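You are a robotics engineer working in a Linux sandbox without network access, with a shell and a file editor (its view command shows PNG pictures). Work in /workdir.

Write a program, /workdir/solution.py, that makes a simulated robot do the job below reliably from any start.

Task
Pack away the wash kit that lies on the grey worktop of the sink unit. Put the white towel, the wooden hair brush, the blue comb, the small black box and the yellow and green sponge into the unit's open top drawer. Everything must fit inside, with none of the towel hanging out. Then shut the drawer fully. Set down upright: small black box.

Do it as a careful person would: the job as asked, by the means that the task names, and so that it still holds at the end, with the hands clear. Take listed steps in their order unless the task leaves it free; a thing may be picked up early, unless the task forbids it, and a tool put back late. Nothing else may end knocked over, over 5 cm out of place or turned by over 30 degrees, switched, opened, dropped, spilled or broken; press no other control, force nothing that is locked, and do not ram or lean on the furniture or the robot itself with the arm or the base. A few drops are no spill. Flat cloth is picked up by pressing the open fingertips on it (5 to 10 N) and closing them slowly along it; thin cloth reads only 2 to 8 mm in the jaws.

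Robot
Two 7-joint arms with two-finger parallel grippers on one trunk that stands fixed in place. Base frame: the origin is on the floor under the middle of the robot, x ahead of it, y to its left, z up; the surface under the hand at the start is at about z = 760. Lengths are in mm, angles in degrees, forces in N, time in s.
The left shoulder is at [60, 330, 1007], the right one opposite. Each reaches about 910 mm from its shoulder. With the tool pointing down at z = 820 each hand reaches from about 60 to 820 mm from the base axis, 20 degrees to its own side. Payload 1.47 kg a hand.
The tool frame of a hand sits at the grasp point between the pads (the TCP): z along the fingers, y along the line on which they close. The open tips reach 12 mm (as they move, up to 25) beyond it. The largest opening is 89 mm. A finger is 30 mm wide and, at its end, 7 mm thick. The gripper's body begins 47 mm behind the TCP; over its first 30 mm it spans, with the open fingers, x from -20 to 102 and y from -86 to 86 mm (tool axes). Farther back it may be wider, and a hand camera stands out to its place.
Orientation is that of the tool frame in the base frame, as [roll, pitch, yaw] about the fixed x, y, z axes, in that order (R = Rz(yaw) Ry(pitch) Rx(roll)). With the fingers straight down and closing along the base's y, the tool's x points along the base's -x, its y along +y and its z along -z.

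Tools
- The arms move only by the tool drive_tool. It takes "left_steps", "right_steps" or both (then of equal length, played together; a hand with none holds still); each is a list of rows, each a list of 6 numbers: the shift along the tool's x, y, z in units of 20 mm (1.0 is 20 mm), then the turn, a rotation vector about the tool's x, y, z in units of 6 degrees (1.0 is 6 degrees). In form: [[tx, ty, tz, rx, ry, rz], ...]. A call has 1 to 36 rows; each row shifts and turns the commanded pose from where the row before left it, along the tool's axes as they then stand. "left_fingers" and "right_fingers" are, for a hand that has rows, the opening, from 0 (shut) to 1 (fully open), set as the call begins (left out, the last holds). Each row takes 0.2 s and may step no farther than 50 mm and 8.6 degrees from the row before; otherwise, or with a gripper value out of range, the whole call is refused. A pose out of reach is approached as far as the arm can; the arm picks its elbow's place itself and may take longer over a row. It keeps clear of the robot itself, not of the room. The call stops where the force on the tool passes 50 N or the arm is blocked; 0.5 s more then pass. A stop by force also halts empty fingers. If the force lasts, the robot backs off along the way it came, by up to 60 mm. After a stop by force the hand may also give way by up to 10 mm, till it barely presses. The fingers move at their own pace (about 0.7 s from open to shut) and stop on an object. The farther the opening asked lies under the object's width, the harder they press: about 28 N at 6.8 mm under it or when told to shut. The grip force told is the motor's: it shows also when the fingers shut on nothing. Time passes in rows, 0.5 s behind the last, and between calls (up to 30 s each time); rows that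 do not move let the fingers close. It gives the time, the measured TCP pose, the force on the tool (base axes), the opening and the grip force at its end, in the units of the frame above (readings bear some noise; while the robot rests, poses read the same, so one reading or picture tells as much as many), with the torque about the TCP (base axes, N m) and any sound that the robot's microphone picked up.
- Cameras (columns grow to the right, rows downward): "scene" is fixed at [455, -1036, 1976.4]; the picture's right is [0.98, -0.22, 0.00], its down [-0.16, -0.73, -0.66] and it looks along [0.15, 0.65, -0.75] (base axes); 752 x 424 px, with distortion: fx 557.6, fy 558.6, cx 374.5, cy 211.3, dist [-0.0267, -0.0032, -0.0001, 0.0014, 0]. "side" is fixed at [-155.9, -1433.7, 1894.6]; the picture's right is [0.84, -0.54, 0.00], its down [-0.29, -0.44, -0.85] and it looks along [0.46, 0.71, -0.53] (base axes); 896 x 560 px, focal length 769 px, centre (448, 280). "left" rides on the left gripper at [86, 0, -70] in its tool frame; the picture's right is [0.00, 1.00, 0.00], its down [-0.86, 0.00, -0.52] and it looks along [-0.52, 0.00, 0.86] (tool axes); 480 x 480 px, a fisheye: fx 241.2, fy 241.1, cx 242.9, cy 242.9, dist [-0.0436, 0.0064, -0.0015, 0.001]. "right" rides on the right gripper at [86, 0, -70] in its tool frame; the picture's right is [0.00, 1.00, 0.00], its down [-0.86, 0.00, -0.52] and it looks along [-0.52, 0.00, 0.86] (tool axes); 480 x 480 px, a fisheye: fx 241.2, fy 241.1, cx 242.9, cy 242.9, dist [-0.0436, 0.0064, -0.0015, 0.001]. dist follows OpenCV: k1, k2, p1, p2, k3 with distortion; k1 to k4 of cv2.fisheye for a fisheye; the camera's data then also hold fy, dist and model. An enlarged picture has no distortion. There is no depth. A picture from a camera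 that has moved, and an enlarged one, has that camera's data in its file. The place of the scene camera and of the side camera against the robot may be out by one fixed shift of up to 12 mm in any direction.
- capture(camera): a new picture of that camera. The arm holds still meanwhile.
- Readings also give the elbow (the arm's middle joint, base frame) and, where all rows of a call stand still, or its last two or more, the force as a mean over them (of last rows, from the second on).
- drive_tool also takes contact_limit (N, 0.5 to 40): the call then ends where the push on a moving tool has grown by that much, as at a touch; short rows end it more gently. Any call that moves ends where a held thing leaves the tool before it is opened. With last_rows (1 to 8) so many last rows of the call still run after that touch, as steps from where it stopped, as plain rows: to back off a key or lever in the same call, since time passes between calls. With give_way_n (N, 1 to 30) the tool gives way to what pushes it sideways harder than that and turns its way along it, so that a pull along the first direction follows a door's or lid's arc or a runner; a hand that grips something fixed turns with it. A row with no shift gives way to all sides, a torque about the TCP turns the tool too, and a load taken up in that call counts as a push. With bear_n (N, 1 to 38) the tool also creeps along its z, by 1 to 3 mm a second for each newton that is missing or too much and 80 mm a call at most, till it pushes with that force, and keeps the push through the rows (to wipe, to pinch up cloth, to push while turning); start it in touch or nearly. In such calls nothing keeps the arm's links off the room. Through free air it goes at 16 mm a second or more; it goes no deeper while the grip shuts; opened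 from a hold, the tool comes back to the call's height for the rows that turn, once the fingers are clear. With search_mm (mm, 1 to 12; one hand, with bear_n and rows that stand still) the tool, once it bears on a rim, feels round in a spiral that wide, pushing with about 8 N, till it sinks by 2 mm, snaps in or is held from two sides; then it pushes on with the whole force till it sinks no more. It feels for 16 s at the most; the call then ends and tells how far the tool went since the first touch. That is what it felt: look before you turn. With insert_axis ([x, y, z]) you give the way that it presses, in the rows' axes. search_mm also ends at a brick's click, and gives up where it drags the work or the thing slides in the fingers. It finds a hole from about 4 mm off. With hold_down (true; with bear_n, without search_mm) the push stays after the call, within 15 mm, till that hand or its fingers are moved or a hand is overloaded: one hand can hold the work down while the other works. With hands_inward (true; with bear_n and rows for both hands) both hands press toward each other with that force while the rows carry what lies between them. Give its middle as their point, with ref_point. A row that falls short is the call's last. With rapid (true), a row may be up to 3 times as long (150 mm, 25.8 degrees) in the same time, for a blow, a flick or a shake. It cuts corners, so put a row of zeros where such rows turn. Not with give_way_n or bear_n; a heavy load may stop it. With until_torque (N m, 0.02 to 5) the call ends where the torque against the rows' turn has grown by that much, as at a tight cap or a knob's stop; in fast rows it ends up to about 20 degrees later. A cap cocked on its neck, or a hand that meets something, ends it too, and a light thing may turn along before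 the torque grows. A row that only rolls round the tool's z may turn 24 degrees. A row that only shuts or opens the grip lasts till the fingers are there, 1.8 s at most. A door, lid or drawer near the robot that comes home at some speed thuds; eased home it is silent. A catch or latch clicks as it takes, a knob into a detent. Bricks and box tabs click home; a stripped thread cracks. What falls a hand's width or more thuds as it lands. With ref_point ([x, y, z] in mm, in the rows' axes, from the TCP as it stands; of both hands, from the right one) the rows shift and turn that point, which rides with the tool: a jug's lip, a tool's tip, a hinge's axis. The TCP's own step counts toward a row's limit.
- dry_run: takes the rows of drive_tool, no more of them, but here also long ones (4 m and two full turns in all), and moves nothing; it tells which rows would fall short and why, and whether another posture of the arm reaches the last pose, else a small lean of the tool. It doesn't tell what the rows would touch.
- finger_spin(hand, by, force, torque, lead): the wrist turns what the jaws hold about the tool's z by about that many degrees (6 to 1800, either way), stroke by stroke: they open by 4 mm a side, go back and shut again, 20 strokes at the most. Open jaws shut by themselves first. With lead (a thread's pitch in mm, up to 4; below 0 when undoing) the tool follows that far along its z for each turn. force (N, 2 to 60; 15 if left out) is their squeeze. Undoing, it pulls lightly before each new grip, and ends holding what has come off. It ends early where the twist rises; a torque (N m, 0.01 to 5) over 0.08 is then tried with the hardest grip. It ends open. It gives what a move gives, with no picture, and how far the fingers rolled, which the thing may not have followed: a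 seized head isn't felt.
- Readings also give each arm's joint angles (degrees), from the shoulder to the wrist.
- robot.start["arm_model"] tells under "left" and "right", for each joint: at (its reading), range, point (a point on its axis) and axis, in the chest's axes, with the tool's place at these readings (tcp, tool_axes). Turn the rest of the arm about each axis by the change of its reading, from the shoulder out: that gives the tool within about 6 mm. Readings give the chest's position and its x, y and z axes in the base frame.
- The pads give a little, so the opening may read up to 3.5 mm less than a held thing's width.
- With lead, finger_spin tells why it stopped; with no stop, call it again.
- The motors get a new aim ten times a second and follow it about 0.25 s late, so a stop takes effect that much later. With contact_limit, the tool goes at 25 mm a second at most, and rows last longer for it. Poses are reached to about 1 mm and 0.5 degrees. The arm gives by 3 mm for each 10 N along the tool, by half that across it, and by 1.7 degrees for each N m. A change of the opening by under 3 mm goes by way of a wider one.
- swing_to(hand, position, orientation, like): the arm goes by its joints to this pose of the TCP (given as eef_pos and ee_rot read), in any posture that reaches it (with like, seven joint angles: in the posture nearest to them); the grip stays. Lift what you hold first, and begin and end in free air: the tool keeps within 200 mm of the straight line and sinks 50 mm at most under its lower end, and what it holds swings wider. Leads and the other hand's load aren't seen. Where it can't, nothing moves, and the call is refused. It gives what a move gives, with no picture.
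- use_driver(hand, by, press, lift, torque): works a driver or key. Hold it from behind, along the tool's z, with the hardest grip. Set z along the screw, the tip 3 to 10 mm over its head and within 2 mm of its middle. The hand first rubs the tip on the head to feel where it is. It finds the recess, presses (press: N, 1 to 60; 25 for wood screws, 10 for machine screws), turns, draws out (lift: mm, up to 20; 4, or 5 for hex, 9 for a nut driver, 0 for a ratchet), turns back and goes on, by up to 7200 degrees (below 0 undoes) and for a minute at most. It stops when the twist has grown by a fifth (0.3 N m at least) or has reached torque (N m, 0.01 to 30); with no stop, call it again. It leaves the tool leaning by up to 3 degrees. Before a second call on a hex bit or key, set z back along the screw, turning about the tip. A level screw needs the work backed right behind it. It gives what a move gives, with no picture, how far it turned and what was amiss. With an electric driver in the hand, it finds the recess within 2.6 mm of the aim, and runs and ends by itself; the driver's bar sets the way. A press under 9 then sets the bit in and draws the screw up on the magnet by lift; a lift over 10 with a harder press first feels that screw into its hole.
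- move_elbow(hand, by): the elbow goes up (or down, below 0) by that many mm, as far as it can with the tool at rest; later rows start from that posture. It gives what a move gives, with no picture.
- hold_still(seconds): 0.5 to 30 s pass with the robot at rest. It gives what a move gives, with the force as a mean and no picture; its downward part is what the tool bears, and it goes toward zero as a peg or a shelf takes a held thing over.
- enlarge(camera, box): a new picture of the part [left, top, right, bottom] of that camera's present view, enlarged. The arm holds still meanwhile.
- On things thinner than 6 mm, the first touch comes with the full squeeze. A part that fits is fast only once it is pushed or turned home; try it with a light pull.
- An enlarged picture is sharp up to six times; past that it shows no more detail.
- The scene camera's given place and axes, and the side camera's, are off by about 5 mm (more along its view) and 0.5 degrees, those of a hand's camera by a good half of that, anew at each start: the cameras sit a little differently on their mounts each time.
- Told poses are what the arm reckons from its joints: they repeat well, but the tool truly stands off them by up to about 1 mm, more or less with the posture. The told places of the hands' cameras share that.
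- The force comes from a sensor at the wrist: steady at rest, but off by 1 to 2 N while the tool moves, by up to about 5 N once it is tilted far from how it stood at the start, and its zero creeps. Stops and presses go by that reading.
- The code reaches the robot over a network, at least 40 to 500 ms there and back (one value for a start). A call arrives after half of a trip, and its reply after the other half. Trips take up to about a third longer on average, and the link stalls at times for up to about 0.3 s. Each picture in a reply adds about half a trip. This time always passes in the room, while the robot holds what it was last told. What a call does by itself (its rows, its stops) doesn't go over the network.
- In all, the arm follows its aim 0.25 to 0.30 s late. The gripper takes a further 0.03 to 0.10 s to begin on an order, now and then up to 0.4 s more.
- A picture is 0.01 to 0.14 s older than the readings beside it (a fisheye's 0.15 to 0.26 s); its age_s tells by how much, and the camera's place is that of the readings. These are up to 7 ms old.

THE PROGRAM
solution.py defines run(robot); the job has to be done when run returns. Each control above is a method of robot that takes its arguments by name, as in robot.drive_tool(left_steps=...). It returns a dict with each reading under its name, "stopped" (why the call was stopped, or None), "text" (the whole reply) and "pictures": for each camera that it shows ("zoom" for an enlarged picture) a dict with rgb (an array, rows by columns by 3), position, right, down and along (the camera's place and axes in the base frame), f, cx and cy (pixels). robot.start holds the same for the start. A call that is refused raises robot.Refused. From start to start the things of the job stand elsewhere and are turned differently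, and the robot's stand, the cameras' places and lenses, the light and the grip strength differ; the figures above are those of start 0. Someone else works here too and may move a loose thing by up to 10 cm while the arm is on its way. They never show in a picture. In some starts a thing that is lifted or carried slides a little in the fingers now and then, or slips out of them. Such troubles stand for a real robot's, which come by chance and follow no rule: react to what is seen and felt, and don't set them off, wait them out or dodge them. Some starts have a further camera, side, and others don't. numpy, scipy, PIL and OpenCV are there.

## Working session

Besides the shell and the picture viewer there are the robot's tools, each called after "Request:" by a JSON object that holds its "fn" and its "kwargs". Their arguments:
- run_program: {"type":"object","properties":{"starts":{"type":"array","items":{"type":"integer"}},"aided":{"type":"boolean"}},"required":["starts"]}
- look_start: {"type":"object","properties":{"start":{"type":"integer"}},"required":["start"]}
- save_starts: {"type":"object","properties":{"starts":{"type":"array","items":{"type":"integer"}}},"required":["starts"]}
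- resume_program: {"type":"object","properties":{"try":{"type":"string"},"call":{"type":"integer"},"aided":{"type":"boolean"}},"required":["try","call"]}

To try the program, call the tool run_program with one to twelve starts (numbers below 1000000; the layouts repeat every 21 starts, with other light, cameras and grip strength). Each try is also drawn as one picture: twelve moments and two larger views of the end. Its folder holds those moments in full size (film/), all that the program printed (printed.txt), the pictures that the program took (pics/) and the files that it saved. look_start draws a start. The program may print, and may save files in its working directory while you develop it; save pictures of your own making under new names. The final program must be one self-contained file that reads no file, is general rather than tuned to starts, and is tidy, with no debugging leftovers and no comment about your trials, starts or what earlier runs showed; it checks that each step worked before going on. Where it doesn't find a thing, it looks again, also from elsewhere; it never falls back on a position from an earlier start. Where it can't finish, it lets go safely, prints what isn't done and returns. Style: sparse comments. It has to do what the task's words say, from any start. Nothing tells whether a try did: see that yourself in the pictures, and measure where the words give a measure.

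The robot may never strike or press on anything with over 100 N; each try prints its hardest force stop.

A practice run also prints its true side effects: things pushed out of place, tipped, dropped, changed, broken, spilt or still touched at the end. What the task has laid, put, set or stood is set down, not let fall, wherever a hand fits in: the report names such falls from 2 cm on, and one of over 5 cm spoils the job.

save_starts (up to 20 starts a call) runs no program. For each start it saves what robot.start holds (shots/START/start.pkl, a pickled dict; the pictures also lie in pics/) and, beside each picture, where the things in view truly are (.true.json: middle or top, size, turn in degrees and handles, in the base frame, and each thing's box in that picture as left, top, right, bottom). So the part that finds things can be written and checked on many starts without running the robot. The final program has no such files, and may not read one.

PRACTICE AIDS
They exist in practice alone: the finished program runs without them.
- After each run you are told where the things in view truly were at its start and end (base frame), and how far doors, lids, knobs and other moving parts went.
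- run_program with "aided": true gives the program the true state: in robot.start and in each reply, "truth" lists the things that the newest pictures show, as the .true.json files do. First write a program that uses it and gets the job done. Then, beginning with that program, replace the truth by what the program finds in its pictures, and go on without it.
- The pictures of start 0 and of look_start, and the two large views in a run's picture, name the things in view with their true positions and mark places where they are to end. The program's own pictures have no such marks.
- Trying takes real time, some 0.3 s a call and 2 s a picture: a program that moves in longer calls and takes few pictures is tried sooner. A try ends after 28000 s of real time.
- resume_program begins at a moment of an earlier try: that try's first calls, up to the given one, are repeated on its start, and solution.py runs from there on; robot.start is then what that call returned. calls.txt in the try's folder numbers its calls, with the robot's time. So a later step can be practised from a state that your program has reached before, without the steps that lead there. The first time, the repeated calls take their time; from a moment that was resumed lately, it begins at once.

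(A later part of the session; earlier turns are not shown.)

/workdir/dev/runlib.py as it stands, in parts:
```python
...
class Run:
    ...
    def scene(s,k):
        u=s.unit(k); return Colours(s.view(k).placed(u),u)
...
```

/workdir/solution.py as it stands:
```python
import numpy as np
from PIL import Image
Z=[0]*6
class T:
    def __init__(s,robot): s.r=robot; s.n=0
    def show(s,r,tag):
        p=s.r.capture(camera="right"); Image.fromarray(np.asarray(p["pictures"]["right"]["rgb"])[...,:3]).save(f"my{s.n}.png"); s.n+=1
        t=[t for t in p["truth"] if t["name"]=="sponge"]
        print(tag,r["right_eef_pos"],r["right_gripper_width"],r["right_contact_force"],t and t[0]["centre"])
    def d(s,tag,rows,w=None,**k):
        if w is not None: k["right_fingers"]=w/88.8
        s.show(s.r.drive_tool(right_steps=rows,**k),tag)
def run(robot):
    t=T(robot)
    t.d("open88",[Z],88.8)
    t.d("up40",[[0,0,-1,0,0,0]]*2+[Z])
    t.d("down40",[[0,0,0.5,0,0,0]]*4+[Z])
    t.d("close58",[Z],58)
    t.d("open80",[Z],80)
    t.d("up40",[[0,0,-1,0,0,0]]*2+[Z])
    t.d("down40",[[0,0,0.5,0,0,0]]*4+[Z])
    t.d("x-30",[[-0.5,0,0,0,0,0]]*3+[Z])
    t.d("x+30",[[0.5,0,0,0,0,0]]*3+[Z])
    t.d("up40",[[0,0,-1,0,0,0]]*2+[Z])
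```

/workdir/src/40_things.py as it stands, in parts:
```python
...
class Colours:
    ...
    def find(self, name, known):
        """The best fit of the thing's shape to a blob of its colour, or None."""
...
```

```bash
cd /workdir; sed -n 195,319p src/40_things.py; cat /tmp/unused.py
```

```text
        fits = []
        for shape in shapes:
            starts = []
            for yaw in range(0, 180, 6):
                points, normals, outer, _ = edges(shape, *middle[:2], yaw)
                stencil = np.zeros((2 * half - 59, 2 * half - 59, 2), np.float32)
                np.add.at(stencil, tuple(np.round(points[:, outer] - 30).astype(int).clip(0, len(stencil) - 1).T), normals[outer, None])
                _, score, _, (col, row) = cv2.minMaxLoc(cv2.matchTemplate(np.float32(slope), stencil, cv2.TM_CCORR))
                place = view.on_plane(middle + (np.array([row, col]) - 30) * cell @ plane - view.origin, middle[2])
                starts.append((score, *place[:2], yaw))
            for _, *start in sorted(starts)[-3:]:
                simplex = np.vstack([start, start + np.diag([1.0, 1.0, 3.0])])
                fit = minimize(misfit, start, (shape,), "Nelder-Mead", options={"initial_simplex": simplex, "xatol": 0.1, "fatol": 1e-3})
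                blur = 0.6 * pixel + (0.4 + 0.6 * pixel) * (shape != shapes[0])
                fits.append((blur + 10 * fit.fun, Thing("box", fit.x[:2], fit.x[2], base, shape, blur + 10 * misfit(fit.x, shape, 0))))
        best = min(fits, key=lambda fit: fit[0])[1]
        self.dbg = [round(float(min(f[0] for f in fits if f[1].size == sh)), 1) for sh in shapes]  #dbg
        points, _, outer, _ = edges(best.size, *best.place, best.yaw)
        points = points[:, outer].reshape(-1, 2)
        inner, outer = ((points.mean(0) + (points - points.mean(0)) * k).T for k in (0.75, 1.4))
        around = ndimage.map_coordinates(light, outer, order=1)[ndimage.map_coordinates(shown, outer, order=1) > 0.9]
        dark = len(around) and np.percentile(around, 30) - np.percentile(ndimage.map_coordinates(light, inner, order=1), 15) > 0.3
        body = view.project(best.world(plane_grid([-8, 0, 8], [-8, 0, 8], best.size[2])))
        colour = np.median(view.sample(self.blue - self.red, body))
        self.dbg.append(round(float(colour), 2))  #dbg
        return best if dark and abs(colour) < 0.18 and self._rests(best, base) else None

    def _rests(self, thing, base):
        return self.unit.support((min(thing.place[0], -1) if base == FLOOR else thing.place[0], thing.place[1])) == base

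    def _fit(self, name, outline, cut):
        view, size = self.view, SIZES[name]
        rays = self.rays[outline[:, 1], outline[:, 0]]
        ahead, base, middle, plane = self._facing(rays.mean(0), size[2] / 2)
        behind_worktop = (base == FLOOR) & (np.maximum(*(view.on_plane(rays, z)[:, 0] for z in (TOP, TOP_UNDER))) > -4)
        is_cut = cut[outline[:, 1], outline[:, 0]] | behind_worktop
        distance = np.linalg.norm(middle - view.origin)
        ways = np.array([heading(a) for a in range(0, 360, 10)])

        def flat(vectors):
            return vectors @ plane.T / (vectors @ ahead)[:, None] * distance

        seen = flat(rays)
        area = cv2.contourArea(np.float32(seen))
        usual = size[0] * size[1] * -ahead[2] + size[2] * np.sqrt(size[0] * size[1] * (1 - ahead[2] ** 2))
        if not 0.25 * usual < area < 1.9 * usual or ahead[2] > -0.4:
            return None
        extent = seen @ ways.T
        open_ended = ((extent > extent.max(0) - 1.0) & is_cut[:, None]).mean(0) > 0.3 * (extent > extent.max(0) - 1.0).mean(0)
        extent = extent.max(0)
        angle = cv2.minAreaRect(np.float32(view.on_plane(rays, middle[2])[:, :2]))[2]
        pixel, fits = distance / view.focal[0], []
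        for shape in resting_shapes(name):
            points = Thing(name, middle[:2], 0.0, base, shape).coloured_part()

            def misses(p):
                world = points @ turn_z(p[2]).T + [p[0], p[1], base + p[4]]
                miss = (flat(world - view.origin) @ ways.T).max(0) + p[3] - extent
                play = 4 if base == FLOOR and (p[4] >= 0 or name == "comb") else 0.2
                return np.r_[np.where(open_ended, np.minimum(miss, 0), miss), p[3] / pixel, p[4] / play, (p[:2] - middle[:2]) / 200]

            for yaw in (angle, angle + 90):
                fit = least_squares(misses, [*middle[:2], yaw, 0, 0], loss="soft_l1", max_nfev=25)
                error = np.sqrt(np.mean(fit.fun[:len(ways)] ** 2)) + 0.6 * pixel + 4 * open_ended.mean() + 0.3 * abs(fit.x[3])
                fits.append(Thing(name, fit.x[:2], fit.x[2], base, shape, error))
        best = min(fits, key=lambda fit: fit.error + (0 if fit.stands else 1.2 if name == "brush" else 0.15))
        if not self._rests(best, base):
            return None
        if name == "brush":
            self._aim_handle(best)
        return best

    def _aim_handle(self, brush):
        """Turn the brush so that its dark handle lies behind the head."""
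        along = -brush.size[0] / 2 - np.linspace(10, HANDLE_LENGTH - 8, 14)
        strips = plane_grid(along, [-17, -3, 0, 3, 17], brush.size[2] - (8 if brush.stands else 22))
        scores = {}
        for yaw in brush.yaw + np.r_[np.arange(-14, 15), np.arange(166, 195)]:
            pixels = self.view.project(brush.moved(brush.place, yaw, brush.base).world(strips))
            light = self.view.sample(self.bright, pixels)
            dark = (light[:, [0, 4]].mean(1) - light[:, 1:4].mean(1)) * self.view.shows(pixels).all(1)
            scores[yaw] = dark.clip(-0.3, 1.2).mean()
        yaw = max(scores, key=scores.get)
        if scores[yaw] > 0.15:
            brush.yaw = yaw
        else:
            brush.error += 2.5


def outlines(mask):
    contours = cv2.findContours(mask, cv2.RETR_EXTERNAL, cv2.CHAIN_APPROX_NONE)[0]
    return [contour[:, 0] for contour in sorted(contours, key=cv2.contourArea)[-8:] if len(contour) > 12]


def resting_shapes(name):
    a, b, c = SIZES[name]
    return [(a, b, c), *{"box": [(c, a, b), (c, b, a)], "sponge": [(a, c, b)], "brush": [(a, WOOD + 2 * BRISTLES, b)], "comb": []}[name]]


def jug_outline_match(scene, grid, band):
    """For each place of the clear jug, how much greener the picture is inside its outline, where it is about as bright."""
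    view = scene.view
    green, bright = (cv2.GaussianBlur(layer, (0, 0), 1.2) for layer in (scene.green - scene.red, scene.bright))
    usable = ndimage.binary_erosion(view.clear & (scene.tint < 0.16) & (scene.bright > np.log(45)), iterations=3)
    towards, flare = view.origin - grid, (JUG_RIM - JUG_FOOT) / JUG_HEIGHT
    tangent = np.arccos(((JUG_FOOT + flare * towards[..., 2]) / np.linalg.norm(towards[..., :2], axis=-1)).clip(-1, 1))
    total = 0
    for height, share in [(h, s) for h in range(10, 136, 25) for s in (-1, 1)] + [(0, s) for s in (-0.6, -0.3, 0, 0.3, 0.6)]:
        way = np.radians(bearing(towards)) + share * tangent
        way = np.stack([np.cos(way), np.sin(way), 0 * way], -1)
        inner, outer = (view.project(grid + [0, 0, height] + way * (JUG_FOOT + flare * height + d)) for d in (-band, band))
        greener, brighter = (view.sample(layer, inner) - view.sample(layer, outer) for layer in (green, bright))
        counts = (view.sample(usable, inner) > 0.99) & (view.sample(usable, outer) > 0.99) & (brighter > -0.3) & (brighter < 0.08)
        total = total + greener.clip(-0.05, 0.05) * counts
    return ndimage.gaussian_filter(total, 1)


def find_jug(scenes):
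    grid = plane_grid(np.arange(60, TOP_BACK - 45, 8.0), np.arange(TOP_RIGHT + 50, 400, 8.0), TOP)
    for band, pictures in ((13, scenes), (4, [scene for scene in scenes if scene.view.hand])):
        total = sum(jug_outline_match(scene, grid, band) for scene in pictures)
        place = grid[np.unravel_index(np.argmax(total), total.shape)][:2]
        grid = plane_grid(*(place[:, None] + np.arange(-20, 21, 2)), TOP)
    return place
import ast,re,collections
s=open('/workdir/solution.py').read(); t=ast.parse(s)
words=collections.Counter(re.findall(r'[A-Za-z_]\w*',s))
for n in ast.walk(t):
    if isinstance(n,(ast.FunctionDef,ast.ClassDef)) and words[n.name]<2: print('unused def',n.name)
for n in t.body:
    if isinstance(n,ast.Assign):
        for x in ast.walk(n.targets[0]):
            if isinstance(x,ast.Name) and words[x.id]<2: print('unused const',x.id)
    if isinstance(n,(ast.Import,ast.ImportFrom)):
        for a in n.names:
            if words[a.asname or a.name]<2: print('unused import',a.name)
for f in ast.walk(t):
    if isinstance(f,ast.FunctionDef):
        st={x.id for x in ast.walk(f) if isinstance(x,ast.Name) and isinstance(x.ctx,ast.Store)}|{a.arg for a in f.args.args}
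        ld={x.id for x in ast.walk(f) if isinstance(x,ast.Name) and isinstance(x.ctx,ast.Load)}
        u=st-ld-{'_','self'}
        if u: print(f.name,u)
attrs=collections.Counter((x.attr,type(x.ctx).__name__) for x in ast.walk(t) if isinstance(x,ast.Attribute))
print([a for (a,c) in attrs if c=='Store' and (a,'Load') not in attrs])
print('maxlen',max(map(len,s.splitlines())), 'dbg' in s, 'log(' in s.replace('np.log(',''))
```

```bash
cd /workdir/dev; cat > /tmp/t_hid.py <<'E'
from runlib import *
R=Run('37.222')
print(len(R))
for k in range(28,min(len(R),56)+1):
    try:
        sc=R.scene(k)
    except Exception as e:
        print(k,'err',e); continue
    t=sc.find('sponge',{})
    print(k, t and (np.round(t.place).tolist(), round(t.yaw), t.base, t.size, round(t.error,1)))
E
PYTHONPATH=.:/tmp:$PYTHONPATH python3 /tmp/t_hid.py; ./L 37.222 170 | tail -60; grep -n "def confirms" -A22 ../src/40_things.py
```

```text
57
28 None
29 None
30 ([91.0, 255.0], 21, 910.0, (90.0, 60.0, 32.0), np.float64(1.4))
31 ([92.0, 255.0], 21, 910.0, (90.0, 60.0, 32.0), np.float64(3.2))
32 None
33 None
34 ([20.0, 121.0], 1, 760.0, (90.0, 60.0, 32.0), np.float64(4.2))
35 None
36 None
37 None
38 None
39 ([18.0, 122.0], -7, 760.0, (90.0, 60.0, 32.0), np.float64(5.6))
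40 None
41 ([19.0, 120.0], 0, 760.0, (90.0, 60.0, 32.0), np.float64(3.0))
42 None
43 ([21.0, 121.0], 180, 760.0, (90.0, 60.0, 32.0), np.float64(3.5))
44 None
45 None
46 None
47 None
48 ([18.0, 121.0], -9, 760.0, (90.0, 60.0, 32.0), np.float64(5.7))
49 ([17.0, 118.0], 1, 760.0, (90.0, 60.0, 32.0), np.float64(5.2))
50 None
51 ([20.0, 121.0], 182, 760.0, (90.0, 60.0, 32.0), np.float64(3.7))
52 None
53 None
54 None
55 None
56 ([20.0, 123.0], 178, 760.0, (90.0, 60.0, 32.0), np.float64(5.3))
193.2 grip comb (-0.5 0.2 -0.1 0.2 -0.3 -0.1) 40 25 (0.1 0.0 0.6)
199.8 carried (-134 -94 823 90 -0.1 0.4) 40 26 (0.4 0.0 0.2) None
204.0 lower -0.4 (-0.3 -0.1 0.8) 40 stopped in row 8 (right hand): the force on the tool changed by as muc
207.1 seen#19 brush(-187 -5.1 88) e2.8 | comb(-133 -42 89) e1.4
214.3 seen#20 box(305 51 79) e1.0
214.3 seen#21 box(305 51 79) e0.5
217.5 move box (298 52 945 -11 35 0.0) 60 12 (69 16 945 30 35 0.0) 4
226.5 grip box (-1.2 1.7 1.6 0.0 0.1 0.0) 34 26 (0.3 -0.1 2.6)
230.8 carried (68 17 958 30 35 -0.3) 34 26 (0.1 0.0 0.6) None
233.0 lower 1.5 (-0.1 -0.5 1.2) 34 stopped in row 8 (right hand): the force on the tool changed by as muc
236.1 seen#23 box(76 21 120) e1.0 | sponge(91 255 20) e1.5
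236.1 seen#24 box(76 20 120) e0.7
240.7 seen#25 box(76 20 120) e1.2 | sponge(91 255 20) e2.8
240.7 seen#26 comb(-139 -43 90) e2.4 | box(75 19 120) e0.6
244.1 move box (75 19 949 30 0.0 0.0) 60 12 (-191 110 799 90 0.0 0.0) 5
253.2 grip box (0.2 -0.8 -0.0 0.3 0.1 0.2) 34 26 (-0.5 0.2 0.4)
259.5 carried (-191 109 837 90 -0.0 0.1) 34 26 (0.0 -0.5 0.0) None
262.8 lower 12 (-0.3 -0.3 0.4) 34 stopped in row 3 (right hand): the force on the tool changed by as muc
265.9 seen#28 brush(-191 -5.8 88) e2.9 | box(-191 109 -0.7) e0.9
265.9 seen#29 box(-191 108 180) e0.4
272.8 seen#30 box(-191 109 3.7) e2.9 | sponge(91 255 21) e1.4
275.9 elbow (3.0 41 31 51 -20 92 6.8) (3.0 41 31 51 -20 92 6.8)
275.9 move sponge (91 255 936 21 0.0 0.0) 86 12 (-113 94 786 90 0.0 0.0) 5
285.2 grip sponge (0.5 0.3 2.1 0.1 0.1 0.0) 41 9.4 (-0.5 -0.6 4.2)
291.6 carried (-113 94 824 90 -0.3 0.3) 40 9.4 (-0.3 -0.0 0.4) None
295.8 lower 2.2 (-1.0 -0.1 3.3) 41 stopped in row 8 (right hand): the force on the tool changed by as muc
298.8 seen#32 box(-190 108 179) e3.5
302.4 elbow (-40 -8.4 46 137 7.5 49 -90) (-40 -8.4 46 137 7.5 49 -90)
305.8 seen#33 
309.6 seen#34 brush(-181 -4.7 86) e4.4 | box(-193 110 180) e2.2
315.2 seen#35 
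319.0 seen#36 
321.4 elbow (-57 49 71 72 -37 49 -13) (-40 32 36 74 2.5 42 -33)
324.1 seen#37 
325.5 elbow (-35 7.7 50 105 13 43 -37) (-35 7.8 50 105 13 43 -37)
328.7 seen#38 
332.0 seen#39 brush(-193 -3.1 93) e4.2 | comb(-147 -36 91) e3.4
337.3 seen#40 brush(-193 -3.4 92) e3.5 | comb(-138 -51 90) e2.6 | box(-194 109 1.1) e1.6
341.9 heap 26 ((-104 -106) (52 149)) False
341.9 seen#41 brush(-188 -4.3 88) e3.3 | comb(-138 -46 91) e4.6 | box(-194 110 180) e1.9
347.2 seen#42 
351.1 seen#43 brush(-191 -4.5 91)! e3.2 | comb(-139 -45 91) e4.7 | box(-193 110 1.0) e2.2
356.6 seen#44 
359.5 seen#45 
362.1 elbow (-57 47 69 72 -34 47 -15) (-32 30 24 74 12 43 -38)
364.8 seen#46 
366.2 elbow (-22 6.2 36 106 16 44 -39) (-22 6.2 36 105 16 44 -39)
369.4 seen#47 
372.4 seen#48 brush(-193 -3.7 93) e4.4
377.1 seen#49 brush(-193 -5.2 91) e3.5 | comb(-136 -49 89) e2.6 | box(-193 109 1.5) e1.7
382.1 seen#50 
386.2 seen#51 brush(-180 -4.7 85) e4.3 | box(-193 110 0.2) e2.4
391.4 seen#52 
394.2 seen#53 
396.6 elbow (-51 41 57 72 -19 45 -22) (-32 31 25 73 11 44 -37)
399.3 seen#54 
400.7 elbow (-24 6.0 37 106 17 43 -40) (-24 6.0 37 106 17 43 -40)
403.8 seen#55 
407.1 seen#56 brush(-193 -3.2 93) e4.3 | comb(-142 -41 92) e4.5
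411.2 seen#57 brush(-193 -5.1 92) e3.5 | comb(-136 -49 89) e2.7 | box(-193 109 1.5) e1.7
118:    def confirms(self, thing):
119-        """Whether the thing still shows where it is expected."""
120-        if thing.name == "box":
121-            seen = self._match_box(thing.world(np.array([0, 0, 20])) - self.view.origin, [thing.size])
122-            if seen and seen.error < 5:
123-                return np.linalg.norm(seen.place - thing.place) < 9
124-        half = np.array(thing.size[:2]) / 2 - 7
125-        pixels = self.view.project(thing.world(plane_grid(*[np.linspace(-h, h, 9) for h in half], 0.75 * thing.size[2])))
126-        shown = self.view.shows(pixels)
127-        return shown.sum() < 10 or self.view.sample(self.mask(thing.name), pixels)[shown].mean() > 0.6
128-
129-    def find(self, name, known):
130-        """The best fit of the thing's shape to a blob of its colour, or None."""
131-        if name == "box":
132-            fits = self._box_fits(known.get("box"), [thing for thing in known.values() if thing.name != "box"])
133-        else:
134-            cut = cv2.dilate(np.uint8(~self.area), np.ones((5, 5), np.uint8), borderValue=1) > 0
135-            fits = [self._fit(name, outline, cut) for outline in outlines(self.mask(name))]
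136-        return min((fit for fit in fits if fit and fit.error < 6), key=lambda fit: fit.error, default=None)
137-
138-    def _box_fits(self, last, others):
139-        """Fits to the dark patches of about the box's size, and at its last place."""
140-        bare, ways = np.ones(self.bright.shape, bool), []
```

```bash
cd /workdir; cat src/60_plan.py
```

```text
SLOTS = {"brush": (-200, -50), "box": (-200, 100), "comb": (-112, -52), "sponge": (-112, 94)}
TOWEL, PINCH_OPENING, SKIM = (332.0, 175.0), 62.0, 12.0


def tip_drop(width, tilt):
    """How far the fingertips' lowest corner lies under the TCP."""
    return tip_reach(width) * np.cos(np.radians(tilt)) + 15 * np.abs(np.sin(np.radians(tilt)))


def column(place, radius, low, high):
    return (*place[:2], (low + high) / 2, radius, radius, (high - low) / 2, 0, radius)


def holds(thing, flip):
    """Ways to take a thing: turn of the hand, offset along the jaws, width in the jaws, tips' height, cost."""
    length, width, tall = thing.size
    if flip:
        return [(turn, 4 * np.sign(flip) * np.cos(np.radians(turn)), width, 3, 0) for turn in (0, 180)]
    if thing.name == "box":
        return [(turn, shift, length if turn % 180 else width, height, 2 * abs(shift) + height)
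                for turn in (0, 90, 180, 270) for shift in (0, -8, 8) for height in (6, 14)]
    options = {"brush": [(-10, width, 8, 0), (12, width, 8, 10), (-72, HANDLE_WIDTH, 8, 14), (-100, HANDLE_WIDTH, 8, 40)],
               "comb": [(shift, width, 0, abs(shift) ** 2 / 90) for shift in (0, -25, 25, -50, 50)],
               "sponge": [(shift, width, tall - 27, abs(shift) / 2) for shift in (0, -20, 20)]}[thing.name]
    if thing.name == "comb" and thing.overhangs:
        along, across = heading(thing.yaw)
        options.append((-(thing.place[0] + 24 + 40 * abs(across)) / along, width, -14, -100))
    return [(turn, *option) for turn in (0, 180) for option in options]


@dataclass
class Move:
    """How a hand comes from `hover` to `grasp`, and carries the thing, `held` square in its jaws, along `path` to `goal`."""
    hand: str
    hover: np.ndarray
    grasp: np.ndarray
    opening: float
    width: float
    depth: float = 0.0
    held: Thing = None
    path: list = None
    goal: Thing = None
    release: float = OPEN


class Planner:
    """What is known of the room, and moves that keep clear of it."""

    def __init__(self, arms):
        self.arms, self.things = arms, {}
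        self.jug, self.heap, self.box_up = None, np.zeros((0, 2)), np.array([0.0, 0.0, 1.0])

    def toppled(self, thing):
        return thing.name == "box" and (not thing.stands or self.box_up is not None and self.box_up[2] < -0.5)

    def stowed(self, thing):
        return thing.in_drawer and not self.toppled(thing)

    @property
    def hands(self):
        return sorted(SHOULDER, key=lambda hand: np.linalg.norm(self.arms.shoulder(hand)[:2] - (100, 50)))

    def surfaces(self):
        unit = self.arms.unit
        return [block(*unit.worktop()[0]), block((PANEL_IN - unit.pull, -WALL_OUT, 730), (INNER_BACK - unit.pull, WALL_OUT, FLOOR))]

    def jug_blocks(self):
        if self.jug is None:
            return []
        u, v = self.jug
        return [column(self.jug, (JUG_FOOT + JUG_RIM) / 2 + 5, TOP, TOP + JUG_HEIGHT / 2),
                column((u + 3, v), JUG_RIM + 8, TOP + JUG_HEIGHT / 2, TOP + JUG_HEIGHT + 4),
                block((u - JUG_HANDLE - 5, v - 17, TOP + 20), (u, v + 17, TOP + JUG_HEIGHT))]

    def obstacles(self, skip=()):
        unit = self.arms.unit
        blocks = [block(*part) for part in unit.drawer()]
        blocks += [block((TOP_BACK, -900, 0), (900, TOP_LEFT, 2500)), block((0, PANEL_HALF + 40, 0), (TOP_BACK, TOP_LEFT, TOP_UNDER)),
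                   block((300, 500, TOP), (TOP_BACK, 780, 1300)), column(unit.point((0, 0, 0)), 45, 0, 2000)]
        blocks += [column(self.arms.shoulder(hand), 75, 0, 1070) for hand in SHOULDER]
        return blocks + self.jug_blocks() + [part for thing in self.things.values() if thing.name not in skip for part in thing.blocks()]

    def finger_gap(self, poses, width, blocks):
        fingers = hand_spheres(round(width))[0]
        return (gaps(in_space(poses, fingers), blocks) - fingers[:, 3]).min(1)

    def body_gap(self, hand, poses, width, blocks):
        rest = hand_spheres(round(width))[1]
        forearm, radius = self.arms.forearm(hand, poses)
        points = np.concatenate([in_space(poses, rest), forearm], 1)
        return (gaps(points, blocks) - np.r_[rest[:, 3], [radius] * forearm.shape[1]]).min(1)

    def gap(self, hand, poses, width, blocks):
        return np.minimum(self.finger_gap(poses, width, blocks), self.body_gap(hand, poses, width, blocks))

    def free(self, hand, waypoints, width, margin=14.0):
        """Whether the empty hand can follow the waypoints while it takes this opening; their ends may lie nearer to things."""
        poses = along(waypoints)
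        if not self.arms.reaches(hand, poses[1:], 4).all():
            return False
        ramp = 4.0 * np.arange(len(poses)) - 1
        for opening in (width, self.arms.width(hand)):
            gap = self.gap(hand, poses, opening, self.obstacles() + self.surfaces())
            least = np.clip(min(gap[0], gap[-1]) - 1, 5, margin)
            if np.any(gap < np.minimum(gap[0] + ramp, gap[-1] + ramp[::-1]).clip(None, least)):
                return False
        return True

    def route(self, hand, goal, width):
        """Waypoints for the empty hand to the goal, or None."""
        start, shoulder = self.arms.aim[hand], self.arms.shoulder(hand)

        def level(pose, z):
            return raised(pose, max(z - pose[2], 0))

        def drawn_in(pose):
            way = pose[:2] - shoulder[:2]
            place = shoulder[:2] + way * np.clip(np.linalg.norm(way), 400, 540) / np.linalg.norm(way)
            return np.r_[place, np.clip(pose[2], 1090, 1200), pose[3], np.clip(pose[4], 0, 20), 0]

        options = [[]]
        for z in (max(start[2], goal[2]), 1010, 1090):
            options += [[level(start, z)], [level(goal, z)], [level(start, z), level(goal, z)]]
        middle = drawn_in((start + goal) / 2)
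        for via in ([drawn_in(start)], [drawn_in(goal)], [drawn_in(start), drawn_in(goal)], [drawn_in(start), middle, drawn_in(goal)]):
            options += [via, [level(start, 990), *via], [*via, level(goal, 990)], [level(start, 990), *via, level(goal, 990)]]
        for via in options:
            if self.free(hand, [start, *via, goal], width) and self.arms.feasible(hand, [*via, goal]):
                return [*via, goal]
        return None

    def park(self, hand):
        place = self.arms.unit.point(np.add(SHOULDER[hand], (250, np.sign(SHOULDER[hand][1]) * 230, 170)))
        return np.r_[place, self.arms.azimuth(hand, place), 0, 0]

    def viewpoints(self, hand, target, distance, turn=0.0):
        """Poses from which the hand's camera looks at the target, the best first."""
        blocks = self.obstacles() + self.surfaces()
        for lean, off in itertools.product((0, 10, -10, 20, -20, 30, 40), (turn, turn / 2, 0)):
            yaw = self.arms.azimuth(hand, target) + off
            pose = np.r_[target, yaw, CAMERA_LEAN + lean, 0]
            pose[:3] -= distance * np.r_[np.sin(np.radians(lean)) * heading(yaw), -np.cos(np.radians(lean))]
            pose[:3] -= tool_axes(pose) @ CAMERA_PLACE
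            if self.arms.reaches(hand, pose, -5)[0] and self.gap(hand, pose, OPEN, blocks)[0] > 25:
                yield pose

    def label_views(self, hand, box, normal):
        """Poses from which the hand's camera sees the side of the box that has this normal, the best first."""
        blocks = self.obstacles() + self.surfaces()
        foot = box.world(np.array([0, 0, 6])) + 19 * normal
        for slope, distance in itertools.product((1.3, 1.9, 2.8), (220, 290, 360)):
            way = (normal + [0, 0, slope]) / np.hypot(1, slope)
            if gaps(foot + np.outer(np.arange(0, 200, 6), way), blocks).min() > 0:
                poses = np.array([np.r_[foot + distance * way, self.arms.azimuth(hand, foot) + off, tilt, 0]
                                  for off in (0, -30, 30, -60, 60, -90, 90) for tilt in (20, 35, 5, 50, -10, -25)])
                poses[:, :3] -= tool_axes(poses) @ CAMERA_PLACE
                right, down, ahead = (-way @ tool_axes(poses) @ CAMERA_AXES.T).T
                past_fingers = down < np.where(np.abs(right) < 0.12, 0.25, -0.05)
                usable = past_fingers & (ahead > 0.72) & self.arms.reaches(hand, poses, -5)
                yield from (pose for pose in poses[usable] if self.gap(hand, pose, OPEN, blocks)[0] > 20)

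    @staticmethod
    def hovers(poses, back=55.0, up=45.0):
        hovers = np.array(poses, float)
        hovers[..., :3] += [0, 0, up] - back * tool_axes(poses)[..., 2]
        return hovers

    def lifted(self, hand, pose, by):
        """The pose raised, and drawn toward the shoulder as far as the arm's reach asks."""
        inward = -heading(self.arms.azimuth(hand, pose))
        options = raised(pose, by) + np.outer([0, 10, 20, 35], np.r_[inward, 0, 0, 0, 0])
        return options[np.argmax(self.arms.reaches(hand, options))]

    def withdrawn(self, hand, pose, width):
        """Where the open hand goes after letting go: up if it can, else back from the worktop's edge."""
        by, blocks = 100 if pose[2] < TOP + 60 else 30, self.surfaces()[:1]
        options = [self.lifted(hand, pose - [back, 0, 0, 0, 0, 0], by * share) for share in (1, 0.5) for back in (0, 40, 80)]
        return max(options, key=lambda end: min(self.gap(hand, np.linspace(pose, end, 6)[1:], width, blocks).min(), 5))

    def grasps(self, hand, thing, skews, tilts, flip):
        """Grasps that are in reach and clear of the rest, the best first."""
        rows = np.array([(*hold, skew, tilt) for hold in holds(thing, flip) for skew in skews for tilt in tilts])
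        turn, shift, width, height, cost, skew, tilt = rows.T
        places = thing.world(np.c_[(shift * heading(turn % 180)).T, 0 * shift])
        poses = np.c_[places, thing.yaw + turn + skew, tilt, 0 * tilt]
        pad = [(-np.clip(t, -12, 12), 0, tip_reach(w)) if thing.name == "comb" else (0, 0, tip_reach(w) - 12)
               for t, w in zip(tilt, width)]
        poses[:, :2] -= np.einsum("nij,nj->ni", tool_axes(poses), pad)[:, :2]
        poses[:, 2] += height + [tip_drop(w, t) for w, t in zip(width, tilt)]
        poses = self.arms.unwound(hand, poses)
        hovers = self.hovers(poses)
        cost = cost + np.abs(tilt) + 2 * np.abs(skew) + np.abs(poses[:, 3] - self.arms.azimuth(hand, poses)) / 12
        cost += np.maximum(self.arms.stretch(hand, hovers) - REACH_MAX + 15, 0) / 2
        usable = np.flatnonzero(self.arms.reaches(hand, poses) & self.arms.reaches(hand, hovers)
                                & self.arms.wrist_bent(hand, raised(poses, 65), 22))
        others, queue = self.obstacles((thing.name,)), [(cost[k], k, None) for k in usable]
        heapq.heapify(queue)
        while queue:
            price, k, move = heapq.heappop(queue)
            if move:
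                yield move
                continue
            way = np.linspace(poses[k], hovers[k], 6)
            for spare, least in ((26, 6), (15, 6), (11, 2))[:2 + thing.in_drawer]:
                opening = min(width[k] + spare + abs(skew[k]) * 0.6 + skew[k] ** 2 / 150, OPEN)
                gap = min(self.finger_gap(way, opening, others).min() + 2, self.finger_gap(way, opening, thing.blocks()).min() + 4,
                          *[self.body_gap(hand, way, w, others + self.surfaces()).min() for w in (opening, width[k])],
                          self.body_gap(hand, way, width[k], thing.blocks()).min() + 3,
                          self.finger_gap(way, opening, self.surfaces()).min() + 2 if height[k] < 0 else 100)
                if gap > least:
                    price += max(14 - gap, 0) + (26 - spare) / 2 + 15 * (6 - least) + max(35 - self.gap(hand, way, opening, self.jug_blocks()).min(), 0)
                    yaw = thing.yaw + skew[k]
                    held = thing.moved(places[k, :2] - shift[k] * heading(yaw + turn[k] % 180), yaw, thing.base)
                    heapq.heappush(queue, (price, k, Move(hand, hovers[k], poses[k], opening, width[k], max(-height[k], 0), held)))
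                    break

    def neighbours(self, thing, in_drawer):
        """What the thing must keep clear of; the sponge may lie on the comb."""
        return self.obstacles((thing.name, "comb") if thing.name == "sponge" and in_drawer else (thing.name,))

    def spots(self, thing, region):
        """Free places for the thing, as rows of u, v, yaw and cost, the best first."""
        pull, yaws = self.arms.unit.pull, range(0, 360, 30)
        if region == "drawer":
            home = np.add(SLOTS[thing.name], (350 - pull, 0))
            us, vs = home[0] + np.arange(-120, 121, 10), home[1] + np.arange(-240, 241, 10)
            us, vs = us[(us > INNER_FRONT - pull) & (us < -40)], vs[np.abs(vs) < WALL_IN]
        elif region == "edge":
            home, us, vs, yaws = np.array([28, np.clip(thing.place[1], -40, 40)]), [28], np.arange(-130, 131, 10), (0, 180)
        else:
            home, us, vs = np.array([75, 20]), np.arange(75, 300, 25), np.arange(-130, 300, 25)
        spots = np.array(list(itertools.product(us, vs, yaws, [0])), float)
        spots[:, 3] = np.linalg.norm(spots[:, :2] - home, axis=1)
        footprint = thing.footprint()
        middle = (footprint.min(0) + footprint.max(0)) / 2
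        poses = np.c_[spots[:, :2], np.full(len(spots), (FLOOR if region == "drawer" else TOP) + 2), spots[:, 2], 0 * spots[:, :2]]
        points = in_space(poses, footprint - middle)
        spots[:, :2] = in_space(poses, -middle[None])[:, 0, :2]
        margin = gaps(points, self.neighbours(thing, region == "drawer")).min(1)
        if region == "drawer":
            good = (margin > 9) & (points[..., 0].max(1) < -15)
            spots[:, 3] += 400 * (gaps(points, self.obstacles((thing.name,))) < 3).mean(1)
            if len(self.heap):
                covered = (cKDTree(self.heap).query(points[..., :2], distance_upper_bound=8)[0] < 8).mean(1)
                spots[:, 3] += covered * (2000 if thing.name == "box" else 150)
        elif region == "edge":
            good = margin > 25
        else:
            good = (margin > 35) & (points[..., 0].min(1) > 25) & (points[..., 1].min(1) > TOP_RIGHT + 25)
            good &= points[..., 1].max(1) < SINK_RIM[1] - 15
        spots = spots[good]
        return spots[np.argsort(spots[:, 3])]

    def carry(self, move, spots, base, limit, flip):
        """Fill in the way from the grasp to a spot that costs at most `limit` more than the best; `flip` tips the thing by a quarter turn."""
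        hand, thing, arms = move.hand, move.held, self.arms
        size = thing.size[::-1] if flip else thing.size
        centre = (thing.world(np.array([0, 0, thing.size[2] / 2])) - move.grasp[:3]) @ tool_axes(move.grasp)
        poses = np.tile(move.grasp, (len(spots), 1))
        poses[:, 3] += spots[:, 2] - thing.yaw
        poses[:, 4] += flip
        poses[:, :3] = np.c_[spots[:, :2], np.full(len(spots), base + size[2] / 2 + move.depth)] - tool_axes(poses) @ centre
        poses = arms.unwound(hand, poses)
        twist = np.abs(poses[:, 3] - arms.azimuth(hand, poses))
        cost = spots[:, 3] + (np.abs(wrap(poses[:, 3] - 90, 180)) if base == FLOOR else twist)
        usable = (cost < cost.min() + limit) & arms.reaches(hand, poses) & arms.reaches(hand, raised(poses, TOP + 40 - base))
        usable &= arms.wrist_bent(hand, poses, 30)
        cost += (np.abs(poses[:, 3] - move.grasp[3]) + twist) / 12
        if base == TOP:
            usable &= arms.reaches(hand, poses * [1, 1, 1, 1, 0.1, 0] + [0, 0, 100, 0, 0, 0])
        others, surfaces = self.neighbours(thing, base == FLOOR), self.surfaces()
        openings = [min(move.width + spare, OPEN) for spare in (26, 20, 13)]

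        def has_room(k, opening=openings[-1]):
            way = np.linspace(poses[k], raised(poses[k], TOP + 40 - base), 7)
            return (self.finger_gap(way[:3], opening, others).min() > 5 and self.finger_gap(way[0], move.width, surfaces)[0] > -0.5
                    and self.body_gap(hand, way, opening, others + surfaces).min() > 7)

        for k in itertools.islice(filter(has_room, sorted(np.flatnonzero(usable), key=lambda k: cost[k])[:150]), 4):
            for path in self.carry_paths(move, poses[k], base, flip):
                if self.carries(move, along(path[:-1])):
                    return replace(move, path=path, goal=Thing(thing.name, spots[k, :2], spots[k, 2], base, size),
                                   release=next(opening for opening in openings if has_room(k, opening)))
        return None

    def carries(self, move, poses):
        """Whether the hand and its load keep clear of everything at these poses."""
        thing = move.held
        outline = np.vstack([thing.footprint() + [0, 0, z] for z in (0, thing.size[2])])
        load = in_space(poses, (thing.world(outline) - move.grasp[:3]) @ tool_axes(move.grasp))
        blocks = self.obstacles((thing.name,)) + self.surfaces()
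        low = load[load[..., 2] < FLOOR + 35]
        if len(low) and len(self.heap) and cKDTree(self.heap).query(low[:, :2])[0].min() < 8:
            return False
        if not (self.arms.reaches(move.hand, poses, 3).all() and self.arms.wrist_bent(move.hand, poses, 22).all()):
            return False
        room = np.minimum(gaps(load, blocks).min(1), self.gap(move.hand, poses, move.width, blocks) + 2)
        rising = np.linalg.norm(poses[:, :2] - move.grasp[:2], axis=1) < 12
        return np.all(room > np.where(rising, np.clip(room[0] - 0.5, -4, 6), 6))

    def carry_paths(self, move, goal, base, flip):
        """Ways from the grasp to the goal: low ones first, and into or out of the drawer only over the worktop's front edge."""
        thing = move.held
        heights = [thing.base + SKIM, FLOOR + 52] if thing.in_drawer and base == FLOOR else [] if flip else [TOP + SKIM, TOP + 42]
        backs, sideways = ((0, 50, 100), (0,)) if thing.in_drawer else ((0,), (0, -60, 60, -120, 120))
        for height, back, aside, share in itertools.product(heights + [TOP + 65], backs, sideways, (0.5, 1, 0)):
            height += move.depth
            clear = raised(move.grasp, min(FLOOR + 52, height) - thing.base)
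            path = [clear, clear - [back, 0, 0, 0, 0, 0]] if thing.in_drawer else []
            start = self.lifted(move.hand, move.grasp - [back, 0, 0, 0, 0, 0], height - thing.base)
            end = raised(goal, height - base - move.depth)
            via = start + share * (end - start)
            via[:3] = (start[:3] + end[:3]) / 2
            if (base == FLOOR) != thing.in_drawer:
                outer = start if base == FLOOR else end
                via[:2] = min(outer[0], 70), np.clip(outer[1], -90, 90)
            detour = (start + via) / 2 if base == FLOOR else via
            detour[:2] += aside * heading(bearing(via - start) + 90)
            if aside and (self.arms.unit.support(detour) != TOP or detour[0] < 30):
                continue
            path += [start, *[detour] * bool(aside), via]
            endings = [[end]]
            if base == FLOOR and height > TOP:
                above = raised(goal, 38 if len(self.things) == len(SIZES) else PANEL_TOP + 12 - FLOOR)
                endings = [[np.r_[u, end[1:]], above] for u in (-80, -115) if u > end[0] + 20] + [[end, above]]
            for ending in endings:
                way = [*path, *ending, goal]
                yield [pose for pose, last in zip(way, [move.grasp] + way) if np.abs(pose - last).max() > 1]

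    def moves(self, thing, may_shift):
        """Moves into the drawer or, where that helps and is allowed, to a handier place on the worktop; the best first."""
        leaning = range(-35, 76, 5)
        skews = (0, -10, 10, -20, 20) + {"brush": (-35, 35, -50, 50), "box": (-30, 30)}.get(thing.name, ())
        fetch = [("worktop", skews, leaning, np.inf, 0)] * may_shift
        if self.toppled(thing):
            stages = [("worktop", (0,), (55, 50), np.inf, -90), ("worktop", (0,), (-35, -40), np.inf, 90),
                      *[("ready to tip", skews, leaning, np.inf, 0)] * may_shift, *fetch]
        else:
            stages = [("drawer", (0,), range(-10, 21, 5), 45, 0), *fetch * (not thing.in_drawer), ("drawer", (0,), leaning, np.inf, 0)]
            if thing.name == "box" and self.box_up is None and thing.in_drawer:
                stages = fetch + stages  # its label is easier to read on the worktop
            elif thing.name == "comb" and may_shift and not thing.in_drawer:
                stages = stages[::2] if thing.overhangs else [("edge", skews, leaning, np.inf, 0), *fetch, *stages[::2]]
        spots = {region: self.spots(thing, region) for region in {stage[0] for stage in stages}}
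        for hand, (region, skews, tilts, limit, flip) in itertools.product(self.hands, stages):
            places = spots[region]
            if region == "ready to tip":
                foot = bearing(-self.box_up) - thing.yaw if self.box_up is not None and not thing.stands else 0
                places = places[np.abs(np.abs(wrap(places[:, 2] + foot - self.arms.azimuth(hand, places))) - 52) < 24]
            elif region == "worktop" and not flip:
                gain = np.linalg.norm(thing.place - (75, 20)) - np.linalg.norm(places[:, :2] - (75, 20), axis=1)
                places = places[(gain > 30) | (np.abs(wrap(places[:, 2] - thing.yaw, 180)) > 40) | thing.in_drawer]
            for grasp in itertools.islice(self.grasps(hand, thing, skews, tilts, flip), 10 * bool(len(places))):
                if not flip or self.box_up is None or flip * heading(grasp.grasp[3]) @ self.box_up[:2] > -45:
                    if move := self.carry(grasp, places, FLOOR if region == "drawer" else TOP, limit, flip):
                        yield move

    def pinches(self, hand, points, base):
        """Pinches of the towel that covers these points, each with its way to the drawer, the best first."""
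        arms, tree = self.arms, cKDTree(points)
        rim = cv2.convexHull(np.float32(points))[:, 0]
        places = points[np.unique(np.round(points / 12), axis=0, return_index=True)[1]]
        hang = np.linalg.norm(places[:, None] - rim, axis=2).max(1)
        if len(places) * 12 ** 2 < 0.85 * np.prod(TOWEL):
            hang = np.minimum(hang + np.hypot(*TOWEL) / 2, TOWEL[0])
        k, off, tilt = np.array(list(itertools.product(range(len(places)), (0, -25, 25, -90, 90), range(0, 31, 5)))).T
        poses = np.c_[places[k], base + 4 + tip_drop(PINCH_OPENING, tilt), arms.azimuth(hand, places[k]) + off, tilt, 0 * tilt]
        poses[:, :2] -= (tool_axes(poses) @ [-8, 0, tip_reach(PINCH_OPENING)])[:, :2]
        pads = plane_grid([-24, 0, 22], np.array([-1, 0, 1]) * (PINCH_OPENING / 2 + 16), tip_reach(PINCH_OPENING)).reshape(-1, 3)
        outside = (tree.query(in_space(poses, pads)[..., :2], distance_upper_bound=4)[0] > 4).sum(1)
        hovers = self.hovers(poses)
        cost = hang[k] + 5 * tilt + np.abs(off) / 3 + 80 * outside + np.maximum(arms.stretch(hand, hovers) - REACH_MAX + 15, 0)
        usable = np.flatnonzero(arms.reaches(hand, poses) & arms.reaches(hand, hovers) & (outside < 5))
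        others = self.obstacles()
        for i in sorted(usable, key=lambda i: cost[i])[:400]:
            way = np.linspace(poses[i], hovers[i], 5)
            if min(self.gap(hand, way, width, others).min() for width in (PINCH_OPENING, 5)) > 8:
                path = self.towel_path(hand, poses[i], hang[k[i]])
                if path:
                    yield Move(hand, hovers[i], poses[i], PINCH_OPENING, 5.0, path=path)

    def towel_path(self, hand, pinch, hang):
        """Up until the towel hangs free, over the drawer, and down into its rear."""
        arms, blocks = self.arms, self.obstacles() + self.surfaces()
        height, front = TOP + hang + 55, INNER_FRONT - arms.unit.pull
        inward = -heading(arms.azimuth(hand, pinch))
        tops = [np.r_[pinch[:2] + shift * inward, height, pinch[3], tilt, 0]
                for shift in (0, 30, 60, 100) for tilt in np.arange(pinch[4], 61, 5)]
        for top in [top for top in tops if arms.reaches(hand, top, -4)[0]][:2]:
            for yaw, tilt in itertools.product((0, -20, 20), (30, 20, 10)):
                yaw = arms.unwound(hand, [0, 0, 0, yaw, 0, 0])[3]
                low = np.array([front * 0.42, 0, FLOOR + 150, yaw, tilt, 0])
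                end = np.array([front * 0.25, 0, FLOOR + 52, yaw, 35, 0])
                path = [self.lifted(hand, pinch, 50), top, raised(low, height - low[2]), low, end]
                poses = along(path)
                if arms.reaches(hand, poses, 2).all() and self.gap(hand, poses, 44, blocks).min() > 7:
                    return path
        return None

    def tuck(self, hand, place, opening):
        """A stroke of the fingertips just over the drawer's floor, from `place` to the worktop's edge."""
        blocks = self.obstacles()
        for inward, yaw, (depth, lean), tilt in itertools.product((0, 15, 30, 50), (0, -20, 20), ((-8, 50), (-45, 35)), (25, 10, 0, -15)):
            v, yaw = place[1] - np.sign(place[1]) * inward, self.arms.unwound(hand, [0, 0, 0, yaw, 0, 0])[3]
            way = np.linspace([place[0], v, 0, yaw, tilt, 0], [depth, v, 0, yaw, lean, 0], 7)
            way[:, :2] -= (tool_axes(way) @ [15, 0, tip_reach(opening)])[:, :2]
            way[:, 2] = FLOOR + 3 + tip_drop(opening, way[:, 4])
            above, back = raised(way[0], 150), raised(way[-1] - [70, 0, 0, 0, 15, 0], 60)
            poses = along([above, *way, back])
            if self.arms.reaches(hand, poses).all() and self.gap(hand, poses, opening, blocks + self.surfaces()[:1]).min() > 6:
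                return above, way, back
        return None

    def pushes(self, hand):
        """Poses with the shut fingertips on the drawer's front, and how far each can push it, the best first."""
        arms, pull = self.arms, self.arms.unit.pull
        rows = np.array(list(itertools.product((0,), (-165, -140, 0, 140, 165), (790, 825, 858), range(0, 360, 30),
                                               range(0, 76, 15), range(-75, 76, 15))), float)
        ahead = tool_axes(rows)[..., 2]
        rows = rows[(ahead[:, 0] > 0.4) & (ahead[:, 2] < -0.2) & ((rows[:, 1] != 0) | (rows[:, 2] > 830))]
        fingers = hand_spheres(0)[0]
        rows[:, 0] = PANEL_OUT - pull - (in_space(rows, fingers)[..., 0] + fingers[:, 3]).max(1)
        rows = arms.unwound(hand, rows)
        strokes = np.linspace(-30, pull + 8, 12)
        reach = np.array([arms.reaches(hand, rows + [stroke, 0, 0, 0, 0, 0], -4) for stroke in strokes]).cumprod(0).sum(0)
        twist = np.abs(rows[:, 3] - arms.azimuth(hand, rows + [pull / 2, 0, 0, 0, 0, 0]))
        cost = twist / 3 + rows[:, 4] / 2 + np.abs(rows[:, 5]) + np.abs(rows[:, 1]) / 20
        drawer, fixed = self.obstacles()[:5], self.obstacles()[5:] + self.surfaces()[:1]
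        found = []
        for k in sorted(np.flatnonzero(reach > 6), key=lambda k: cost[k]):
            if self.body_gap(hand, rows[k], 0, drawer)[0] > 10 and self.finger_gap(rows[k], 0, drawer[1:])[0] > 8:
                way = rows[k] + np.outer(strokes[:reach[k]], [1, 0, 0, 0, 0, 0])
                count = np.cumprod(self.gap(hand, way, 0, fixed) > np.interp(strokes[:reach[k]], [pull - 60, pull + 8], [30, 2])).sum()
                if count == len(strokes) or count > 6 and pull > 200:
                    found.append((cost[k] - 6 * count, rows[k], strokes[count - 1]))
        return [(pose, stroke) for _, pose, stroke in sorted(found, key=lambda entry: entry[0])]
```

```bash
cd /workdir/dev; cat debug.py | head -80; ./L 37.218 200 | grep -A8 "move sponge" | head -30
```

```text
import pickle as _pickle
_JOB = None
def _fmt(x):
    if isinstance(x, (float, np.floating)): return "%.0f" % x if abs(x) >= 10 else "%.1f" % x
    if isinstance(x, (list, tuple, np.ndarray)): return "(" + " ".join(_fmt(y) for y in x) + ")"
    return str(x)
def log(*a):
    print("%5.1f" % _JOB.arms.reading.get("clock", 0), *map(_fmt, a), file=open("log.txt", "a"))
_PICS = []
def log_start(job):
    global _JOB
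    _JOB = job
    take = job.arms.picture
    def picture(camera, box=None):
        view = take(camera, box)
        u = job.arms.unit
        _PICS.append(dict(camera=camera, width=job.arms.width(camera) if camera in SHOULDER else None, clock=job.arms.reading.get("clock"),
                          unit=u and (u.x, u.y, u.yaw, u.pull, u.mounts), truth=getattr(job.arms, "shot", {}).get("truth")))
        _pickle.dump(_PICS, open("pics.pkl", "wb"))
        return view
    job.arms.picture = picture
    drive, last = job.arms.drive, [350.0]
    def slid(reply):
        for t in reply.get("truth") or []:
            if t["name"] == "top wash unit drawer" and abs(t["now"] - last[0]) > 0.3:
                last[0] = t["now"]; log("DRAWER", "%.1f" % t["now"])
    def driven(hand, rows, width=None, **options):
        stopped = drive(hand, rows, width, **options)
        r = job.arms.reading
        if job.arms.unit: log("drive", len(rows), job.arms.measured(hand), job.arms.force(hand), r[hand + "_joint angles"], job.arms.unit.point(r[hand + "_elbow"]), r.get("sound") or "")
        slid(r)
        return stopped
    job.arms.drive = driven
    def picture2(camera, box=None):
        view = picture(camera, box); slid(job.arms.shot); return view
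    job.arms.picture = picture2
_NAMES = {'brush': 'wooden hair brush', 'comb': 'comb', 'box': 'small black box', 'sponge': 'sponge'}
def log_seen(job, seen):
    T = {t["name"]: t for t in getattr(job.arms, "shot", {}).get("truth") or []}
    out = []
    for n, f in seen.items():
        s = "%s%s%s e%.1f" % (n, _fmt([*f.place, f.yaw]), "" if f.stands else "!", f.error)
        t = T.get(_NAMES[n])
        if t:
            c = job.arms.unit.point(t["centre"])
            if n == "sponge":
                k = np.array(t["corners"])[:, :2]; y = bearing(max((k[1] - k[0], k[2] - k[1]), key=np.linalg.norm))
            else: y = t["yaw"] + (90 if n == "box" else 0)
            y -= job.arms.unit.yaw
            d = f.place - c[:2] - (45.5 * heading(y) if n == "brush" else 0)
            s += " d(%.0f %.0f %.0f)" % (*d, wrap(f.yaw - y, {"brush": 360, "box": 90}.get(n, 180)))
        out.append(s)
    log("seen#%d" % len(_PICS), " | ".join(out))
def log_held(job, move, thing):
    if "truth" not in job.arms.robot.start or not job.holds(move, thing): return
    job.arms.picture(move.hand)
    t = [t for t in job.arms.shot["truth"] if t["name"] == _NAMES[thing.name]]
    if not t: return log("held ?", thing.name)
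    p = job.arms.measured(move.hand); t = t[0]
    was = (thing.world(np.array([-45.5 * (thing.name == "brush"), 0, thing.size[2] / 2])) - move.grasp[:3]) @ tool_axes(move.grasp)
    log("held", thing.name, (job.arms.unit.point(t["centre"]) - p[:3]) @ tool_axes(p) - was, "tilt", t.get("tilt"))
297.2 move sponge (71 82 936 12 0.0 0.0) 86 12 (-113 94 786 -90 0.0 0.0) 5
306.4 grip sponge (-0.0 -0.5 2.3 0.3 0.1 -0.1) 42 9.7 (-0.1 0.2 2.4)
313.1 carried (-114 94 823 -90 -0.1 -0.2) 41 9.0 (-0.3 0.6 -1.0) None
317.5 lower 2.2 (-0.3 0.6 1.3) 41 stopped in row 8 (left hand): the force on the tool changed by as much
321.0 seen#31 brush(-185 -2.7 282) e3.6 | comb(-111 -51 91) e3.0 | box(-189 67 -0.2) e1.3 | sponge(-114 95 90) e1.2
326.1 heap 15 ((-65 -85) (52 71)) False
326.1 seen#32 brush(-188 -2.8 87) e3.1 | comb(-114 -50 90) e1.8 | box(-188 69 -0.1)! e2.7 | sponge(-113 99 91) e1.9
331.4 seen#33 brush(-192 -4.5 91) e2.3 | comb(-108 -48 269) e2.9 | box(-190 68 180) e1.0 | sponge(-114 96 90) e2.1
331.4 seen#34 brush(-192 -1.8 273) e3.6 | box(-191 68 180) e1.3 | sponge(-116 96 90) e3.4
```

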